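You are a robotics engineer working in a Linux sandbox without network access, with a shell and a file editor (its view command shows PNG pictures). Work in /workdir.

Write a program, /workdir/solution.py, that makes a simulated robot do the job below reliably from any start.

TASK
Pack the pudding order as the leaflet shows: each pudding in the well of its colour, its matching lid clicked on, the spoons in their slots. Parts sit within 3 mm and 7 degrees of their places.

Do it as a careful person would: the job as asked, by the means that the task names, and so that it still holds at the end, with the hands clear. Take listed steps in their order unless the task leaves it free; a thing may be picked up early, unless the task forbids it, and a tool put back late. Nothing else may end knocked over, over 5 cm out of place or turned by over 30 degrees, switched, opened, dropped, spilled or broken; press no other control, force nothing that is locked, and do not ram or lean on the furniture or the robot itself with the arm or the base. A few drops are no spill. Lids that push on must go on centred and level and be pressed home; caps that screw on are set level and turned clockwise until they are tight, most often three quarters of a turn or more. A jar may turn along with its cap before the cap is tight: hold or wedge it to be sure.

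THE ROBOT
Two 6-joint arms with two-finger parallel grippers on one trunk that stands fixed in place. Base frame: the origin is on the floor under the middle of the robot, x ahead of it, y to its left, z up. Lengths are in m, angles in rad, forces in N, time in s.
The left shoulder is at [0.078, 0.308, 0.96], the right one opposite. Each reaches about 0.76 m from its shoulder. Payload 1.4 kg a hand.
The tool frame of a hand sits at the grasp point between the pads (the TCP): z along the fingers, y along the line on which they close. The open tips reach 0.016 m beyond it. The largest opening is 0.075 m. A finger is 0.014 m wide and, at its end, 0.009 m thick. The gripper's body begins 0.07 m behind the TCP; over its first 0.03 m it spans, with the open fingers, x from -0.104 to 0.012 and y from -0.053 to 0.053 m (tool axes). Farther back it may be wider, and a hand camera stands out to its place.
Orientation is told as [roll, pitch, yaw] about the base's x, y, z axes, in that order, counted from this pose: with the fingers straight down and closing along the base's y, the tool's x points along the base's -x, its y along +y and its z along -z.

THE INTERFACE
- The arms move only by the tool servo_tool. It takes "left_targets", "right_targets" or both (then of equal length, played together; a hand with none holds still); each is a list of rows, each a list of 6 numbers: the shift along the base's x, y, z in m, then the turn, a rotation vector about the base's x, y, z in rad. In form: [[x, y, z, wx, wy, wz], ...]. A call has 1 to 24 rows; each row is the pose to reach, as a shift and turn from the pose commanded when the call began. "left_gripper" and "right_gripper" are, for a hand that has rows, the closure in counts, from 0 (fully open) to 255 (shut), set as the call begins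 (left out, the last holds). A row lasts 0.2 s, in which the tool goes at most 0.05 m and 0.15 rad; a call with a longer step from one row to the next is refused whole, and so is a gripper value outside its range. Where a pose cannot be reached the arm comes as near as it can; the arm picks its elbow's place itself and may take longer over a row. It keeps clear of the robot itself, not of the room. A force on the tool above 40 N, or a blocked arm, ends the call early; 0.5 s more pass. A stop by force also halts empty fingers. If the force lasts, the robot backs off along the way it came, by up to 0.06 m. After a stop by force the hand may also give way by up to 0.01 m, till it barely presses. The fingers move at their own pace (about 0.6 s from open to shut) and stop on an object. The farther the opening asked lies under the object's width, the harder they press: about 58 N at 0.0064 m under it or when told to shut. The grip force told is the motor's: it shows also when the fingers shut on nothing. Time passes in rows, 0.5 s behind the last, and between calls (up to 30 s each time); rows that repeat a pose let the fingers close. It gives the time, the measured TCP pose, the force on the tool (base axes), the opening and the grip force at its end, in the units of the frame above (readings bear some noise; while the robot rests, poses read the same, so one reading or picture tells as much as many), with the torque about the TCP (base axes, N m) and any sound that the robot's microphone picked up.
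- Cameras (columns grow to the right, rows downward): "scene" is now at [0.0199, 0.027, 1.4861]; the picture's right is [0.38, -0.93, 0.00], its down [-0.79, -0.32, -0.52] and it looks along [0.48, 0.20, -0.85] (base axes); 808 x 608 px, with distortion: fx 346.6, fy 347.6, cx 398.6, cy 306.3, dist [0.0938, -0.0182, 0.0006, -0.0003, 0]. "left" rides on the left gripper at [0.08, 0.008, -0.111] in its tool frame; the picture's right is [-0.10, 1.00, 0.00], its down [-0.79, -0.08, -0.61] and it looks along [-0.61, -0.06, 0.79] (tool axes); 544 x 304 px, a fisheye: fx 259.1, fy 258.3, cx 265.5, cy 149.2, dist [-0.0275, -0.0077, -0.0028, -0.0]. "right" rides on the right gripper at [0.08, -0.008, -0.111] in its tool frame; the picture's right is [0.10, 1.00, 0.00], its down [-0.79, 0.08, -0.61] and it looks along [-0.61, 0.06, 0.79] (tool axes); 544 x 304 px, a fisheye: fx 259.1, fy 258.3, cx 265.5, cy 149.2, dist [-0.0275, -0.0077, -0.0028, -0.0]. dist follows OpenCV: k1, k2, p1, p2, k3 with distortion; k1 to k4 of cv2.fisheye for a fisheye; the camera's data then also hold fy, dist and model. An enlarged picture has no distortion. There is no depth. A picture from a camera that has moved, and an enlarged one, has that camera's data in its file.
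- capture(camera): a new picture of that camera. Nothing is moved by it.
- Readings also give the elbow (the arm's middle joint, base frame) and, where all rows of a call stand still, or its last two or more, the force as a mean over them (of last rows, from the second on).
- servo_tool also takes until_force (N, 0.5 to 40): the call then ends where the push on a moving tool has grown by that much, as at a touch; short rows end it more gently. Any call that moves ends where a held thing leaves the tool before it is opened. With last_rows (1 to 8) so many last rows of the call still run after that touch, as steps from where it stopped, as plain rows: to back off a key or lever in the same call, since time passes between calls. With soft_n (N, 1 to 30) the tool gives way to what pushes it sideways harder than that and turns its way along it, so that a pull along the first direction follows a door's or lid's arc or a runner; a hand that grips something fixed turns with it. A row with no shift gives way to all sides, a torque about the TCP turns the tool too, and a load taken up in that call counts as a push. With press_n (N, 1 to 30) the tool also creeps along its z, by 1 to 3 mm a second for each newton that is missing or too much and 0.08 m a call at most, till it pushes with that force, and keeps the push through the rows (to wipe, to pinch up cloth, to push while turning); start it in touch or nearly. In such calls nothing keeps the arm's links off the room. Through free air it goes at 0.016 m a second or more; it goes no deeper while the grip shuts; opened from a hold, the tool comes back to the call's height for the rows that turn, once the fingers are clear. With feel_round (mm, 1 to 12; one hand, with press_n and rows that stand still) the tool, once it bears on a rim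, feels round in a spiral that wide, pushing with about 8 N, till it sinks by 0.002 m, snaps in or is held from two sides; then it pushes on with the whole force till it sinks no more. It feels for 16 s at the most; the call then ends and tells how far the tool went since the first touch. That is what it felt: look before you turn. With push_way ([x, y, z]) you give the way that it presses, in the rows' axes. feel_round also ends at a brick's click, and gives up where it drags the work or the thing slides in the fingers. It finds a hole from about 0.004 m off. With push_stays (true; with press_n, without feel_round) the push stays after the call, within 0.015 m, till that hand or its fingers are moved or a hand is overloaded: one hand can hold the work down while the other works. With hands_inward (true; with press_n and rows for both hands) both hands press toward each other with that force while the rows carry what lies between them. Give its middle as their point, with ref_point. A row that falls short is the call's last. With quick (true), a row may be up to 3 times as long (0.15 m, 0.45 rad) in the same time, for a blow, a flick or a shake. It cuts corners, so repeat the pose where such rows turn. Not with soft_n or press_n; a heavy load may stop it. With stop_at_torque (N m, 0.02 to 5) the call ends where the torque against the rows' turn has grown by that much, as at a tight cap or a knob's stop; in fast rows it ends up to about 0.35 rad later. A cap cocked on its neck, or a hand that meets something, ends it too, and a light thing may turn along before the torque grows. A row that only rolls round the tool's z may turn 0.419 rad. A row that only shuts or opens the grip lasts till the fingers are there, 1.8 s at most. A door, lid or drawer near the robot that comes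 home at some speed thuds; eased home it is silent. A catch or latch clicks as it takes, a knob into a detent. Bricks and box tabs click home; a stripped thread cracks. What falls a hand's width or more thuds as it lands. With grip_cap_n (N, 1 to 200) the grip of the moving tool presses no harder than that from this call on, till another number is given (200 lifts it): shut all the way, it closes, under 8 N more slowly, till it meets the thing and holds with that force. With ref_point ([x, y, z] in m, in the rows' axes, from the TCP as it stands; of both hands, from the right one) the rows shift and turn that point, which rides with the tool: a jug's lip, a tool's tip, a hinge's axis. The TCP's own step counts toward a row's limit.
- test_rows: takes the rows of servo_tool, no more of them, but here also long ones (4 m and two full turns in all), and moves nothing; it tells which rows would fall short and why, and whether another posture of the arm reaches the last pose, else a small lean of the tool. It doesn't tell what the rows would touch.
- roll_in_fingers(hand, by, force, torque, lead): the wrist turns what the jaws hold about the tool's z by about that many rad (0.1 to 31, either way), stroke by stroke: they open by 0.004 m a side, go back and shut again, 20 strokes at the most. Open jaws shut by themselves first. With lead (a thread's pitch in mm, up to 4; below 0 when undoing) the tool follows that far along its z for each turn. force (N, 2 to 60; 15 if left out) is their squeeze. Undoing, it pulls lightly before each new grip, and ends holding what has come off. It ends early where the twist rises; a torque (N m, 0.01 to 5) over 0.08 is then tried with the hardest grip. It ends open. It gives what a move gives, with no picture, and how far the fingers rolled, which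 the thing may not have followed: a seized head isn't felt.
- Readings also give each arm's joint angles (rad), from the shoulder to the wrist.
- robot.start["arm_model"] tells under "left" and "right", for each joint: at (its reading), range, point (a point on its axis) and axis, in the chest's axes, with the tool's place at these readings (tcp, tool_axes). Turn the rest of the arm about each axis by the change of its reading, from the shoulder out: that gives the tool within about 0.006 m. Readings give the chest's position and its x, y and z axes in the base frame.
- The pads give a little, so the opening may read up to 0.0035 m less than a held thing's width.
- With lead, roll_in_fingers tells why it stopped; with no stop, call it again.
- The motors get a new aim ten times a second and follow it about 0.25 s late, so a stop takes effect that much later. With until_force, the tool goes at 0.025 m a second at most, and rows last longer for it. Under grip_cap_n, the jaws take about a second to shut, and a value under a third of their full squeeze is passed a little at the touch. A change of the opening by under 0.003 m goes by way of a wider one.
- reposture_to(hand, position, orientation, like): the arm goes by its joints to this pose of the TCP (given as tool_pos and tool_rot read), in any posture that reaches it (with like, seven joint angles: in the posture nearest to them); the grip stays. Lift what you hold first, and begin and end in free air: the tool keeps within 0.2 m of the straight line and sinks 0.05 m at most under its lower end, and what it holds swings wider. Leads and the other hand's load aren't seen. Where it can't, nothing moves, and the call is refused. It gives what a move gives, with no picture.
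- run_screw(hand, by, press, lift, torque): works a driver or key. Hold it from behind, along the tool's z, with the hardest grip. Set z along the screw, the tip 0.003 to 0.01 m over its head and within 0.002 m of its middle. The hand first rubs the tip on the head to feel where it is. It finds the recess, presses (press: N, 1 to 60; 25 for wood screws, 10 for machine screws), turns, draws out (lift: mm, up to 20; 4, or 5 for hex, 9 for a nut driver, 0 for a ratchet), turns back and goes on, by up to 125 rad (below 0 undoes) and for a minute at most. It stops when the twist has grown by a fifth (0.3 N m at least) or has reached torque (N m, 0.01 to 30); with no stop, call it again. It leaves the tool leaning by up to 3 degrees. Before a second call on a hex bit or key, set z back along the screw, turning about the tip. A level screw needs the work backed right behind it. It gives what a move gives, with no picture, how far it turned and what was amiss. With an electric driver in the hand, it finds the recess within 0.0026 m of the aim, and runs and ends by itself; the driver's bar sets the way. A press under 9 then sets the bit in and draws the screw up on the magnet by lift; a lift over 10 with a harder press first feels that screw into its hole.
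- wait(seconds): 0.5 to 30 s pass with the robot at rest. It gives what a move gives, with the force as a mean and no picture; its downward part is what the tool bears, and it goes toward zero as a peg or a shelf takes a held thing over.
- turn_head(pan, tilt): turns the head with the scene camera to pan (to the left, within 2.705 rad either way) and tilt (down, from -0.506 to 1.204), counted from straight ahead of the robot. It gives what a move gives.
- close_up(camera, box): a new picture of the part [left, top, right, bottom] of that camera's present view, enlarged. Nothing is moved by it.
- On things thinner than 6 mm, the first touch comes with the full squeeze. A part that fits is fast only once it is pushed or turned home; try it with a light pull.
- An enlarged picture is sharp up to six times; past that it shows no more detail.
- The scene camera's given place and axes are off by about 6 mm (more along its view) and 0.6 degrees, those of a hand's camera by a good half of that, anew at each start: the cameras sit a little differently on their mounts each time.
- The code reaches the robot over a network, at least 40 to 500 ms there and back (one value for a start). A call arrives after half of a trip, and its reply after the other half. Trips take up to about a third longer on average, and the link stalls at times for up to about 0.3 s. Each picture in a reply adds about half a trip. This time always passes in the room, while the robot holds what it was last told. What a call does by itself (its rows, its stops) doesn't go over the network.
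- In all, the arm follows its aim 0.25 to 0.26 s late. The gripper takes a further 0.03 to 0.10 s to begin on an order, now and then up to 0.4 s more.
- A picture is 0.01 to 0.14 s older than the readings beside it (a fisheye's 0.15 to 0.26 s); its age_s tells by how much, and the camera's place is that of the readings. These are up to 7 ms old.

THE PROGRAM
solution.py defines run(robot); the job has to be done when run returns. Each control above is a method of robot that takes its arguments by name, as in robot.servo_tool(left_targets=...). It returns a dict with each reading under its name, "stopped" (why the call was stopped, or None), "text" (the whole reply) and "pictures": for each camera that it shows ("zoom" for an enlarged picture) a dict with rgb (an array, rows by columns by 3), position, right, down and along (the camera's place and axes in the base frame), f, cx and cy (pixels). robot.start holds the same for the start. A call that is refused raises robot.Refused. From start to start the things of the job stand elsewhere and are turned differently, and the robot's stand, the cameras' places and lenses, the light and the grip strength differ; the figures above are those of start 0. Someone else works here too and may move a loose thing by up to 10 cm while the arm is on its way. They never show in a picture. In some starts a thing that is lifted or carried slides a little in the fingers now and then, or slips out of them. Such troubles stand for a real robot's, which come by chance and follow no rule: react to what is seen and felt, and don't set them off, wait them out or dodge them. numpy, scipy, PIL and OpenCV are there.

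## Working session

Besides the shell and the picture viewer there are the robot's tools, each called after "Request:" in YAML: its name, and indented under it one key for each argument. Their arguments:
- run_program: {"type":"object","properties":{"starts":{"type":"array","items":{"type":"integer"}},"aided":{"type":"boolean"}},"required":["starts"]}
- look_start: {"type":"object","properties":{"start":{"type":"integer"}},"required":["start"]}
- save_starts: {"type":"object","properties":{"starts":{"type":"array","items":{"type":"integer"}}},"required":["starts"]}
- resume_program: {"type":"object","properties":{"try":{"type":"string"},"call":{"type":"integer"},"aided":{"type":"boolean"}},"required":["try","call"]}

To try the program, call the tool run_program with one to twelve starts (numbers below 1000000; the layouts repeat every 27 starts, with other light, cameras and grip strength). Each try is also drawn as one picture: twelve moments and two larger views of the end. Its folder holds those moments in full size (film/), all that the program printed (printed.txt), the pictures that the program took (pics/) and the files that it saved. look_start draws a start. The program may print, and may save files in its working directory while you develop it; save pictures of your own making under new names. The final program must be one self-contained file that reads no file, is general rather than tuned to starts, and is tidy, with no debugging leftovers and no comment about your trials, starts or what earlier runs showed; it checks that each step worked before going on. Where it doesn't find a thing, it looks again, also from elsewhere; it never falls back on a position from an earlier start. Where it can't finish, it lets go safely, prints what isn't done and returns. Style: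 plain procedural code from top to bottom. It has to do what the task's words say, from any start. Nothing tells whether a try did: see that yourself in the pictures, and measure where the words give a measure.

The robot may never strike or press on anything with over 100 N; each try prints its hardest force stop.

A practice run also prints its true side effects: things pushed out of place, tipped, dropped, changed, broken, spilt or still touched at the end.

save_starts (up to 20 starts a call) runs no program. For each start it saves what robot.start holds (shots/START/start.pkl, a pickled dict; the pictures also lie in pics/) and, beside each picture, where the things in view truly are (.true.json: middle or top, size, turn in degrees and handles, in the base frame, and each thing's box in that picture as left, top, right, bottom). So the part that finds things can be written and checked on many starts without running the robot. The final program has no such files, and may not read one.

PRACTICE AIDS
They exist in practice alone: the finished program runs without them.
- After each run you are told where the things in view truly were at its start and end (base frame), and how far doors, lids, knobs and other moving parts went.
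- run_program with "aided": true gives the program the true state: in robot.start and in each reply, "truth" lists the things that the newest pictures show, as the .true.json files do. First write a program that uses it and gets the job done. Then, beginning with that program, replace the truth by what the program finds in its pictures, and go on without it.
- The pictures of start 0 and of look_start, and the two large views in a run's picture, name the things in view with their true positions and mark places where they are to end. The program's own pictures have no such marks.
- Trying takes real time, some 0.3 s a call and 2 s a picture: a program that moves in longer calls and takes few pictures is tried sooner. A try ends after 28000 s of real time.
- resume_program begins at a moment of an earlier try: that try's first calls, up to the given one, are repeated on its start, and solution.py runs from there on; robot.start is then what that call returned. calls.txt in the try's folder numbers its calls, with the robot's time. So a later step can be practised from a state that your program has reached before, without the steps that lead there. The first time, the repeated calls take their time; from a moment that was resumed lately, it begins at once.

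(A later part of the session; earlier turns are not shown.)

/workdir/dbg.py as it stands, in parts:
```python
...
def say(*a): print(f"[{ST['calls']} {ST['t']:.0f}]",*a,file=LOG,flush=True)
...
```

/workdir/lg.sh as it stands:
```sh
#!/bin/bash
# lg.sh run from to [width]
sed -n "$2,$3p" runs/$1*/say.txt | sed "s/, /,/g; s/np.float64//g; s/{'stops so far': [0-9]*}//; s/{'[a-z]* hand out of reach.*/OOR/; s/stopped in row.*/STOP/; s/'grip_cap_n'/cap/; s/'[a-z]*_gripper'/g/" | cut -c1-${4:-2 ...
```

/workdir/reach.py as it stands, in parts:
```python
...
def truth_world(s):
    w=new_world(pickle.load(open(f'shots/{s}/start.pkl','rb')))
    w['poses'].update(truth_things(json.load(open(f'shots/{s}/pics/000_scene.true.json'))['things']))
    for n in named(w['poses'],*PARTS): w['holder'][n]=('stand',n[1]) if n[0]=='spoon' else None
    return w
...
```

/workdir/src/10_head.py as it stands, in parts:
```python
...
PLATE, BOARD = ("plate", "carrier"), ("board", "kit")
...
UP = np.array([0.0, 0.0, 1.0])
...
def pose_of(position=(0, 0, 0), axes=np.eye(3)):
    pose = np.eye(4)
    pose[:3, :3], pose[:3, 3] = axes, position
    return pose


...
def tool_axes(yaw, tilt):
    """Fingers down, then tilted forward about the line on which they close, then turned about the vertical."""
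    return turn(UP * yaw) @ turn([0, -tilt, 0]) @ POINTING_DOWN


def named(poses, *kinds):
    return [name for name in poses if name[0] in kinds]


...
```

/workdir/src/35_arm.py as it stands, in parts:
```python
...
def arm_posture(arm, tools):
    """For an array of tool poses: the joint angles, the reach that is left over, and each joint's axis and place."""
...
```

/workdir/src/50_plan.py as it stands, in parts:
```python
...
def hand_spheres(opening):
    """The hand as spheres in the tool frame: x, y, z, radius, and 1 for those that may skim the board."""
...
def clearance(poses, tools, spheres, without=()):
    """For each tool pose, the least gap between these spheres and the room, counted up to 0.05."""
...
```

```bash
cd /workdir; cat > spstat.py <<'EOF'
import sys,re,glob
for f in sorted(sum([glob.glob(f'runs/{a}*/say.txt') for a in sys.argv[2:]],[])):
    L=open(f).read().split('\n'); out=[]
    for i,l in enumerate(L):
        m=re.search(rf'PUT {sys.argv[1]}\S+ (\w) (\d+) (\S+) spin (\S+) cost \S+ (\S+)',l)
        if not m: continue
        s=f"{m[1]}{m[2]}{'E' if m[3]=='0.022' else ''}:"
        for j in range(i+1,len(L)):
            if re.search('PUT|SURVEY|SEAT',L[j]):
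                if 'SEAT' in L[j]: s+=' '+re.search(r'\[-?\d.*',L[j][12:])[0].replace(', ',',').replace('True','')
                break
            if 'LOOK' in L[j]: s+='L' if ' ok ' in L[j] else 'F'
            elif 'homed' in L[j]: s+='h'
            elif 'cmd' in L[j] and re.search(r'\] \[0.0, 0.0, 0.0\] miss',L[j]):
                c,ms=[eval(x) for x in re.findall(r'(?:cmd|miss) (\[.*?\])',L[j])]
                if c[2]<-3.5: s+=f"({ms[2]:.0f})"
                elif c[2]>3.5: s+='^'
        out.append(s)
    print(f[5:16]); [print('   ',o) for o in out]
EOF
python3 spstat.py spoon 022
```

```text
022_start55
    r10:LhL(1)(-1)(2)(7)^L [-0.7,1.4,0.4] 2.2 
    r50:LhL(-1)(0)(-1)(8)^L [0.7,0.1,0.4] 0.2 
    r65:LhL(1)(-0)(0)(7)^L [-0.4,-0.0,0.2] 0.3 
    r20:LhLhL(1)(1)(-0)(6)^L [-1.0,1.2,0.4] 2.6 
022_start60
    r50:LhLhL(1)(-1)(1)(3)^L [1.0,-0.1,0.6] 0.2 
    r65:LhL(0)(0)(0)(4)^L [0.8,0.2,0.4] 0.2 
    r10:LhL(2)(-0)(0)(3)^^L [-0.6,1.5,0.3] 2.2 
    r20:LhL(-0)(0)(-0)(8)^^L [0.4,0.6,0.7] 0.2 
022_start63
    r10:LhLhL(2)(0)(0)(4)^L [0.3,-0.5,0.8] 0.4 
    r10:LhL(2)(1)(-0)(-0)(8)^L [-0.8,0.6,0.6] 1.3 
    r50:LhLhL(2)(1)(-0)(3)^L [0.8,0.1,0.4] 0.4 
    r40:LhLhLhLhL(5)(5)^LhLhL(5)(-3)(0)(1)(7)^L [0.7,-0.3,0.5] 0.2 
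022_start72
    r58:LhLhLhLhLhL(7)(-0)(0)^LhLhL(1)(1)(-1)(6)^L [0.8,0.2,0.5] 0.3 
    r77:LhLhLhLhLhLhL(1)(-1)(-0)(9)^L [0.5,-0.6,0.3] 0.0 
    r10:LhL(4)(-0)(2)(-0)(-0)(-0)^^L [0.5,-0.2,0.7] 0.2 
    r20:LhL(2)(-0)(0)(6)^^L [-1.0,1.1,0.5] 2.2 
022_start73
    r58:LhL(2)(-0)(1)(3)^L [0.8,0.0,0.6] 0.3 
    r77:LhL(1)(-2)(2)(9)^L [-1.6,0.7,0.0] 2.5 
    r10:LhL(3)(0)(-0)(0)(5)^^L [-1.3,0.7,0.5] 2.2 
    r20:LhL(2)(-0)(0)(5)^^L [-0.7,1.4,0.4] 2.3 
022_start74
    r50:LhLhL(2)(0)(0)(5)^L [0.3,0.5,0.3] 0.6 
    r58:LhL(2)(-1)(0)(2)(6)^L [0.8,0.1,0.6] 1.2 
    r10:LhL(2)(1)(1)(2)(-1)^^L [0.3,-0.8,0.6] 0.3 
    r20:LhL(2)(1)(3)(1)^^L [-1.1,1.0,0.4] 2.1 
022_start84
    r65:LhL(1)(1)(1)(4)^L [0.8,-0.0,0.6] 0.2 
    r30:LhL(0)(1)(-2)(10)^L [0.4,0.7,0.3] 0.2 
    l60E:LhL(4)(-2)(0)(1)(7)^L [1.0,-0.5,0.9] 0.7 
    r20:LhL(3)(-2)(1)(5)^^L [-0.9,0.8,0.5] 1.9 
022_start88
    r10:LhL(1)(0)(1)(4)^L [0.3,0.6,0.5] 0.1 
    r40:LhLhL(-0)(0)(-0)(8)^L [0.8,-0.1,0.3] 0.3 
    r58:LhL(0)(0)(-0)(6)^L [0.2,-0.4,0.5] 0.2 
    r20:LhLhL(6)(-0)(3)^LhL(3)(-0)(-0)(0)(8)^L [0.4,-1.0,0.4] 1.4 
```

```bash
cd /workdir; export OMP_NUM_THREADS=1 OPENBLAS_NUM_THREADS=1; ls shots/12 shots/12/pics; python3 reach.py "[12,14,20]"; grep "RAISE\|PICK\|PUT\|FORGET\|SEAT" runs/019_start66/say.txt | head -24 | cut -c1-150; ls runs | grep "start39\|start12\|start41\|start14"
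```

```text
shots/12:
pics
start.pkl

shots/12/pics:
000_left.json
000_left.png
000_left.true.json
000_right.json
000_right.png
000_right.true.json
000_scene.json
000_scene.png
000_scene.true.json
12 1>0 l70E0:13(18,117) 0>3 l78E23:19(23,168) 2>1 r40:1 3>2 r30:1(194,25) | l32:0 r65s7:3 r22:0(22,45) l65s7:3 | r40:2(138,20) l25:0 l10:0 l10:0 20 27
14 1>0 r50:2(20,144) 0>1 r71:3 3>3 r10:0 2>2 r20:1 | l32:0 r58:2 l32:0 l69s22:10(5,276) | r18:0 r25:3(25,165) r25:5 r10:0 22 33
20 1>2 r50:1 0>3 r65:3 3>1 r10:0 2>0 r20:0 | l22:0 l65s22:10(4,230) l12:0 r42:1(19,166) | r10:0 r10:0 r18:0 r0:1(22,36) 25 40
[9 50]  SEAT spoon:3 stand:1 [0.0, -0.0, -0.1] 0.1 False
[12 60] PICK spoon:3 l 70 0.022 spin -45.0 cost 0.5 stand:1 [742.5, 92.0, 747.9] real 293
[26 110] PUT spoon:3 l 70 0.022 spin -44.7 cost 2.2 slot:0
[38 128]  SEAT spoon:3 slot:0 [1.2, -0.6, 0.4] 1.1 True
[46 162]  SEAT spoon:0 stand:2 [0.2, -0.0, 0.1] 0.5 False
[50 174] PICK spoon:0 r 40 0.003 spin 44.8 cost 0.1 stand:2 [489.3, -164.4, 748.0] real 512
[58 208] PUT spoon:0 r 40 0.003 spin 45.2 cost 0.1 slot:1
[70 226]  SEAT spoon:0 slot:1 [2.7, 0.5, 0.6] 3.0 True
[74 237] PICK spoon:2 l 78 0.022 spin -22.6 cost 0.5 stand:0 [785.0, 134.5, 748.0] real 640
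[85 269] RAISE the left arm was stopped: stopped in row 3 (left hand): the held thing left the tool; the commanded pose is now the measured one
[90 271] FORGET spoon:2
[127 357] PICK spoon:1 r 30 0.003 spin 45.4 cost 0.1 stand:3 [446.7, -207.2, 748.2] real 868
[135 377] PUT spoon:1 r 30 0.003 spin 45.4 cost 0.0 slot:3
[146 396]  SEAT spoon:1 slot:3 [1.8, -1.2, 0.3] 3.0 True
[181 474] PICK spoon:2 r 30 0.003 spin 45.4 cost 0.5 slot:2 [572.5, -19.8, 752.4] real 1091
[185 482] FORGET spoon:2
[185 482] RAISE it is not where it was seen
[221 565] PICK spoon:2 r 30 0.003 spin 44.8 cost 0.9 slot:2 [572.4, -19.7, 752.2] real 1228
[224 571] FORGET spoon:2
[224 571] RAISE it is not where it was seen
[260 657] PICK spoon:2 r 30 0.003 spin 45.7 cost 1.4 slot:2 [572.4, -19.7, 752.6] real 1369
[264 664] FORGET spoon:2
[264 664] RAISE it is not where it was seen
[269 681] PICK cup:matcha l 32 0.053 spin -2.4 cost 0.0 None [551.4, 279.7, 747.9] real 1413
007_start14
012_start14
013_start39
013_start41
014_start39
014_start41
015_start39
015_start41
```

```bash
cd /workdir; n=$(grep -n "PICK spoon:2 l 78" runs/019_start66/say.txt | cut -d: -f1); ./lg.sh 019_start66 $n $((n+20)) 220; echo; n=$(grep -n "PICK spoon.* l 7[0-9] .*stand:0" runs/015_start39/say.txt | head -1| cut -d: -f1); ./lg.sh 015_start39 $n $((n+28)) 220
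```

```text
[74 237] PICK spoon:2 l 78 0.022 spin -22.6 cost 0.5 stand:0 [785.0,134.5,748.0] real 640
[75 251]   servo l 21 cmd [643.3,-340.4,-115.7] [36.1,-69.3,-81.3] miss [-3.3,-0.3,4.5] [-0.6,-0.1,-0.0] F [-7.7,2.0,1.2] w 44.1 0.0 {g: 105}  
[76 252]   servo l 2 cmd [23.0,-12.3,-4.1] [-0.9,-2.4,-3.4] miss [2.8,-0.6,0.0] [0.3,-0.2,0.4] F [-5.9,1.2,0.4] w 44.1 0.1   
[78 252] LOOK fit95 l spoon:2 ok hand [1.1,-2.5,-0.1] [-0.2,-0.2,0.1] bias [-2.0,-0.4,-3.1] [-1.5,1.1,0.5]  target [-0.2,-0.0,0.1] [-0.1,0.0,-0.3] fix [0.88,0.96] l/sp2=0.97 s/sp2=1.00
[79 257]   servo l 8 cmd [-0.0,3.4,-47.4] [0.0,0.3,-0.6] miss [1.6,-1.2,-1.9] [-0.2,0.5,-0.4] F [6.0,-0.8,-1.5] w 44.1 0.1   
[79 257]  homed [-1.6,1.2,-0.1] in 0
[80 260]   servo l 1 cmd [0.0,0.0,0.0] [0.0,0.0,0.0] miss [0.7,0.5,0.8] [0.1,-0.5,0.1] F [0.0,0.4,0.3] w 19.5 14.8 {cap: 18,g: 255}  
[81 262]   servo l 3 cmd [-0.1,0.1,20.0] [0.0,0.0,-0.0] miss [-1.8,1.5,-11.2] [0.2,0.8,0.0] F [-7.3,1.7,1.3] w 19.3 16.2   
[82 264]   servo l 3 cmd [1.7,-1.5,20.0] [-0.2,-0.8,-0.0] miss [-1.2,0.1,-6.5] [0.2,0.8,0.0] F [-1.2,-0.6,-0.5] w 18.4 15.5   
[83 266]   servo l 4 cmd [1.1,-0.1,26.9] [-0.2,-0.8,-0.0] miss [-3.8,2.6,-24.2] [0.6,3.3,0.6] F [5.7,-0.4,-2.9] w 18.4 15.7   
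[84 267]   servo l 3 cmd [3.8,-2.6,24.4] [-0.6,-3.3,-0.6] miss [-6.0,1.9,-22.9] [0.6,3.3,0.4] F [6.2,-0.3,-4.4] w 18.4 15.2   
[85 269]   servo l 3 cmd [6.0,-1.9,22.9] [-0.6,-3.3,-0.4] miss [7.5,-2.6,41.4] [-0.9,-4.8,-0.1] F [2.0,0.0,1.9] w 1.8 0.2  STOP
[85 269] RAISE the left arm was stopped: STOP
[86 271]   wait 0.1 14.9 None
[90 271] LOOK fit101 l None FAIL hand [-4.1,5.1,-4.3] [0.2,0.1,0.0] bias [-1.7,-0.4,-3.2] [-1.5,1.1,0.4]  inhand [1.7,0.3,-3.2] [-0.0,1.3,0.1] fix [0.0,0.0] l/sp2=0.00 s/sp2=0.21
[90 271] FORGET spoon:2
[91 277]   servo l 1 cmd [0.0,0.0,0.0] [0.0,0.0,0.0] miss [0.3,0.2,-0.3] [-0.0,0.1,-0.1] F [-1.8,0.2,0.0] w 33.6 0.0 {cap: 200,g: 139}  
[92 279]   servo l 5 cmd [-0.4,-0.1,50.0] [-0.0,-0.0,0.0] miss [-0.3,-0.0,-12.9] [0.2,1.0,-0.0] F [-7.6,1.1,-0.4] w 33.6 0.1   
[93 284]   servo l 21 cmd [-653.0,342.1,29.9] [-34.3,75.1,80.9] miss [0.4,0.1,7.7] [0.6,-0.6,0.4] F [0.2,-1.1,-1.0] w 33.6 0.1   
[94 286]   servo l 2 cmd [-23.6,12.4,1.2] [-2.6,0.8,3.5] miss [0.2,-1.1,-0.5] [0.0,-0.2,0.1] F [-1.1,-0.7,-1.1] w 33.6 0.0   
[96 286]   seek spoon:2 scene 10 [(0.56,106),(0.32,103),(0.23,108),(0.21,104)] False

[61 165] PICK spoon:2 l 78 0.022 spin -22.3 cost 0.5 stand:0 [792.1,131.2,748.6] real 374
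[62 182]   servo l 21 cmd [652.3,-342.6,-114.5] [37.0,-69.2,-81.0] miss [1.0,1.6,-0.2] [-0.0,0.2,0.0] F [0.9,-0.5,0.4] w 43.8 0.1 {g: 105}  
[63 183]   servo l 2 cmd [23.4,-12.3,-4.2] [-0.9,-2.4,-3.4] miss [-0.4,-0.3,2.4] [0.2,-0.2,-0.1] F [-10.4,2.3,1.4] w 43.8 0.2   
[65 183] LOOK fit82 l spoon:2 ok hand [0.2,-2.1,0.8] [-0.2,-0.0,0.0] bias [2.1,-3.6,-2.7] [-1.5,1.3,0.5]  target [-0.2,0.0,0.6] [-0.0,-0.1,-0.3] fix [0.71,0.99] l/sp2=0.99 s/cuber=0.00 s/sp2=1.00 s/sp3=1.00
[66 188]   servo l 8 cmd [-1.9,0.8,-46.5] [0.1,0.1,-0.3] miss [-1.1,-0.2,-0.6] [0.1,0.4,0.2] F [-0.9,0.1,0.9] w 43.8 0.0   
[66 188]  homed [1.1,0.2,-1.4] in 0
[67 190]   servo l 1 cmd [0.0,0.0,0.0] [0.0,0.0,0.0] miss [0.8,-0.3,0.1] [0.1,-0.4,-0.4] F [6.0,-1.6,0.2] w 19.7 15.3 {cap: 18,g: 255}  
[68 192]   servo l 3 cmd [-0.0,0.0,20.0] [0.0,-0.0,0.0] miss [-1.2,-1.1,-14.2] [0.2,1.1,-0.1] F [1.4,-0.1,-1.4] w 19.4 14.4   
[69 194]   servo l 3 cmd [1.2,1.2,20.0] [-0.2,-1.1,0.1] miss [0.7,0.1,1.5] [0.1,0.1,-0.1] F [2.2,-1.1,-1.4] w 19.4 13.8   
[70 195]   servo l 3 cmd [-0.8,-0.1,22.0] [-0.1,-0.1,0.1] miss [0.6,-0.1,-0.1] [-0.0,-0.1,-0.1] F [3.5,-0.2,-1.9] w 19.4 14.0   
[70 195] PUT spoon:2 l 78 0.022 spin -22.0 cost 2.2 slot:3
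[71 200]   servo l 19 cmd [-241.6,-182.3,3.7] [-0.5,1.0,1.0] miss [-0.4,-0.1,12.9] [-0.2,-1.0,-0.2] F [-1.7,1.1,0.7] w 19.4 13.6   
[73 200] LOOK fit83 l slot:3 ok hand [0.8,0.2,-0.9] [0.2,-0.1,-0.6] bias [3.2,-1.6,-3.6] [-1.0,1.0,-0.1]  target [0.0,0.0,0.0] [0.0,0.0,0.0] inhand [-1.0,0.0,-0.9] [0.0,-0.1,0.1] fix [0.96,0.45] l/cuman=0.90 l/cucoc=0.91
[74 205]   servo l 4 cmd [-0.6,-1.4,-27.3] [-0.0,1.2,0.6] miss [-1.1,1.2,-3.4] [0.1,0.4,0.1] F [-0.9,0.1,0.7] w 19.3 16.3   
[75 206]   servo l 2 cmd [1.0,-1.0,0.3] [-0.1,-0.2,-0.1] miss [0.8,-0.4,0.7] [-0.0,0.1,0.0] F [-0.7,0.8,0.5] w 19.3 16.8   
[75 206]  homed [-0.3,0.2,-0.6] in 1
[76 208]   servo l 5 cmd [-0.2,0.1,-25.0] [0.0,0.0,0.0] miss [-0.7,-0.6,-0.8] [0.0,-0.1,-0.1] F [-1.7,0.4,0.7] w 19.3 15.3   
[77 210]   servo l 3 cmd [0.3,0.4,-17.9] [0.0,0.0,0.0] miss [2.8,-1.3,9.7] [-1.0,-1.1,0.1] F [0.7,-0.6,0.7] w 18.9 14.7   
[78 211]   servo l 2 cmd [0.0,0.0,8.9] [0.0,0.0,0.0] miss [-0.9,-0.8,-8.5] [0.1,0.1,-0.0] F [0.5,-0.7,-0.2] w 18.9 14.4   
[79 212]   servo l 1 cmd [0.0,0.0,0.0] [0.0,0.0,0.0] miss [-0.7,1.2,-1.5] [0.4,0.5,0.0] F [0.3,-0.3,-0.3] w 33.9 0.1 {cap: 200,g: 139}  
[80 214]   servo l 5 cmd [-0.1,0.1,50.1] [-0.0,0.0,0.0] miss [0.3,2.2,-3.8] [0.5,0.6,-0.1] F [0.0,-0.8,-1.6] w 33.9 0.2   
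[82 214] LOOK fit84 l spoon:2 ok hand [0.6,0.1,-0.3] [-0.0,0.0,0.0] bias [3.7,-1.5,-3.9] [-1.0,1.0,-0.0]  target [0.5,-0.1,-0.2] [1.2,0.4,-0.2] fix [0.93,0.37] l/cuman=0.86 l/cucoc=0.87 l/sp0=1.00 l/sp2=0.83 l/sp3=1.00 s
[82 214]  SEAT spoon:2 slot:3 [0.9,-1.0,-0.2] 1.2 True
[83 223]   servo l 21 cmd [-398.0,492.7,100.4] [-28.1,67.7,76.7] miss [0.6,2.4,0.5] [0.5,-0.4,0.5] F [0.0,-2.0,-2.5] w 33.9 0.1   
[84 224]   servo l 3 cmd [-36.8,44.6,8.1] [-5.7,2.1,8.0] miss [-0.9,-2.1,3.3] [-0.2,-0.1,-0.2] F [0.5,-0.9,-0.8] w 33.9 0.1   
[86 224] SURVEY fit85 fits 1 carrier 0.96 [-0.1,0.3] s/cumat=0.94 s/cuman=0.86 s/cucoc=0.91 s/cuber=0.97 s/limat=0.93 s/liman=0.94 s/licoc=0.96 s/liber=0.95 s/sp0=0.95 s/sp1=0.97 s/sp2=0.97 s/sp3=0.98 unconfirmed [] new 
[86 224] PICK spoon:1 r 30 0.003 spin 45.4 cost 0.1 stand:3 [452.6,-208.4,748.3] real 472
[87 238]   servo r 21 cmd [341.8,281.1,-103.7] [-8.8,-29.5,118.4] miss [0.1,-1.0,0.1] [-0.1,0.1,-0.3] F [-3.6,-1.0,-1.0] w 24.6 0.0 {g: 170}  
[88 240]   servo r 3 cmd [0.1,0.0,-12.0] [0.0,0.0,0.0] miss [3.7,1.1,3.2] [0.0,-0.4,0.1] F [0.3,-0.2,1.4] w 24.6 0.0   
```

View /workdir/shots/12/pics/000_scene.png

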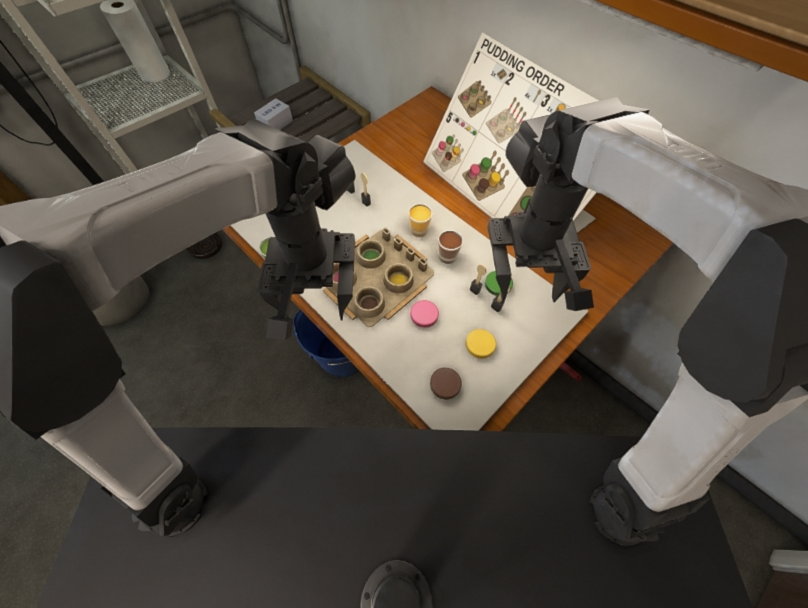

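```bash
cd /workdir; export OMP_NUM_THREADS=1 OPENBLAS_NUM_THREADS=1; cat > tmp/m.py <<'EOF'
import sys; sys.path.insert(0,'.')
from reach import *
w=truth_world(12); P=w['poses']; del P['spoon',1]
print({k:np.round(v[:2,3],3).tolist() for k,v in P.items() if k[0] in('cup','stand')})
for deg in (60,66,70,74,78,82):
  for skew in (0,0.1,0.2,0.3,0.4):
    for short,zz in ((0.009,0.08),):
      G=pose_of([0,0,zz]-tool_axes(skew,np.radians(deg))@UP*short,tool_axes(skew,np.radians(deg)))
      T=(P['spoon',0]@G)[None]; po=arm_posture('left',T); sp=hand_spheres(0.044)
      g=[(round(1000*clearance({k:v for k,v in P.items() if k[0] in ('board',) or k==n},T,sp)[0]),n) for n in named(P,'stand','cup','spoon') if n not in (('spoon',0),('stand',0))]
      print(deg,skew,'spare',round(po['spare'][0]*1000),np.round(po['joints'][0],2),'gap',min(g),'board',round(1000*clearance({BOARD:P[BOARD]},T,sp)[0]))
EOF
python3 tmp/m.py
```

```text
{('stand', 0): [0.785, 0.134], ('stand', 1): [0.742, 0.092], ('stand', 2): [0.488, -0.163], ('stand', 3): [0.445, -0.205], ('cup', 'matcha'): [0.553, 0.28], ('cup', 'mango'): [0.658, -0.041], ('cup', 'berry'): [0.764, 0.29], ('cup', 'cocoa'): [0.581, -0.107]}
60 0 spare -43 [-0.12  1.5   0.24  0.46 -0.57  0.38] gap (47, ('stand', 1)) board 50
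60 0.1 spare -34 [-0.13  1.51  0.24  0.42 -0.47  0.3 ] gap (47, ('stand', 1)) board 50
60 0.2 spare -26 [-0.15  1.51  0.24  0.39 -0.37  0.23] gap (48, ('stand', 1)) board 50
60 0.3 spare -21 [-0.17  1.51  0.24  0.37 -0.27  0.16] gap (48, ('stand', 1)) board 50
60 0.4 spare -17 [-0.19  1.51  0.24  0.35 -0.17  0.1 ] gap (49, ('stand', 1)) board 50
66 0 spare -28 [-0.1   1.54  0.24  0.31 -0.61  0.32] gap (42, ('cup', 'berry')) board 42
66 0.1 spare -18 [-0.12  1.54  0.24  0.27 -0.51  0.25] gap (42, ('cup', 'berry')) board 42
66 0.2 spare -10 [-0.14  1.55  0.24  0.24 -0.4   0.19] gap (42, ('cup', 'berry')) board 42
66 0.3 spare -4 [-0.16  1.55  0.24  0.22 -0.29  0.13] gap (42, ('cup', 'berry')) board 42
66 0.4 spare 0 [-0.19  1.55  0.24  0.21 -0.18  0.08] gap (42, ('cup', 'berry')) board 42
70 0 spare -19 [-0.1   1.57  0.24  0.2  -0.64  0.27] gap (32, ('cup', 'berry')) board 32
70 0.1 spare -9 [-0.12  1.57  0.24  0.17 -0.53  0.22] gap (32, ('cup', 'berry')) board 32
70 0.2 spare -1 [-0.14  1.58  0.24  0.14 -0.42  0.16] gap (32, ('cup', 'berry')) board 32
70 0.3 spare 5 [-0.16  1.44  0.52 -0.02 -0.3   0.11] gap (32, ('cup', 'berry')) board 32
70 0.4 spare 9 [-0.18  1.4   0.62 -0.09 -0.19  0.07] gap (32, ('cup', 'berry')) board 32
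74 0 spare -12 [-0.09  1.6   0.24  0.09 -0.66  0.23] gap (22, ('cup', 'berry')) board 22
74 0.1 spare -2 [-0.11  1.6   0.24  0.06 -0.55  0.18] gap (22, ('cup', 'berry')) board 22
74 0.2 spare 6 [-0.13  1.45  0.56 -0.13 -0.43  0.13] gap (22, ('cup', 'berry')) board 22
74 0.3 spare 13 [-0.16  1.39  0.68 -0.21 -0.32  0.09] gap (22, ('cup', 'berry')) board 22
74 0.4 spare 17 [-0.18  1.36  0.75 -0.26 -0.19  0.06] gap (22, ('cup', 'berry')) board 22
78 0 spare -6 [-0.08  1.63  0.24 -0.03 -0.68  0.17] gap (13, ('cup', 'berry')) board 13
78 0.1 spare 4 [-0.11  1.51  0.49 -0.19 -0.57  0.14] gap (13, ('cup', 'berry')) board 13
78 0.2 spare 12 [-0.13  1.43  0.68 -0.3  -0.45  0.1 ] gap (13, ('cup', 'berry')) board 13
78 0.3 spare 19 [-0.15  1.38  0.78 -0.37 -0.32  0.07] gap (13, ('cup', 'berry')) board 13
78 0.4 spare 23 [-0.18  1.35  0.84 -0.41 -0.2   0.04] gap (13, ('cup', 'berry')) board 13
82 0 spare -2 [-0.08  1.67  0.24 -0.16 -0.7   0.12] gap (3, ('cup', 'berry')) board 3
82 0.1 spare 8 [-0.1   1.5   0.6  -0.36 -0.58  0.09] gap (3, ('cup', 'berry')) board 3
82 0.2 spare 17 [-0.12  1.43  0.75 -0.45 -0.46  0.07] gap (3, ('cup', 'berry')) board 3
82 0.3 spare 23 [-0.15  1.39  0.84 -0.51 -0.33  0.05] gap (3, ('cup', 'berry')) board 3
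82 0.4 spare 27 [-0.18  1.36  0.9  -0.54 -0.2   0.03] gap (3, ('cup', 'berry')) board 3
```

```bash
cd /workdir; ls; wc -l src/*.py; cat build.sh
```

```text
__pycache__
anab.py
anab2.py
anab3.py
anab4.py
anab5.py
build.sh
bundle.py
colstat.py
dbg.py
dev.py
exp.py
fit_carrier.py
fit_parts.py
fit_parts2.py
geofit.py
h.sh
harness.py
kin.py
lag.py
lag2.py
lag3.py
lg.sh
meas.py
mk.sh
mont.py
old
pics
putstat.py
reach.py
runs
seg.sh
shots
show.py
solution.py
spstat.py
src
start0
tmp
tsurvey.py
xlib.py
  163 src/10_head.py
  136 src/20_shapes.py
  259 src/30_see.py
  123 src/35_arm.py
  253 src/40_find.py
  218 src/50_plan.py
  125 src/60_move.py
  292 src/70_job.py
 1569 total
#!/bin/bash
# build.sh [final]
if [ "$1" = final ]; then cat src/*.py > solution.py; else cat src/*.py dbg.py $1 > solution.py; fi
python3 -m py_compile solution.py && wc -l solution.py
```

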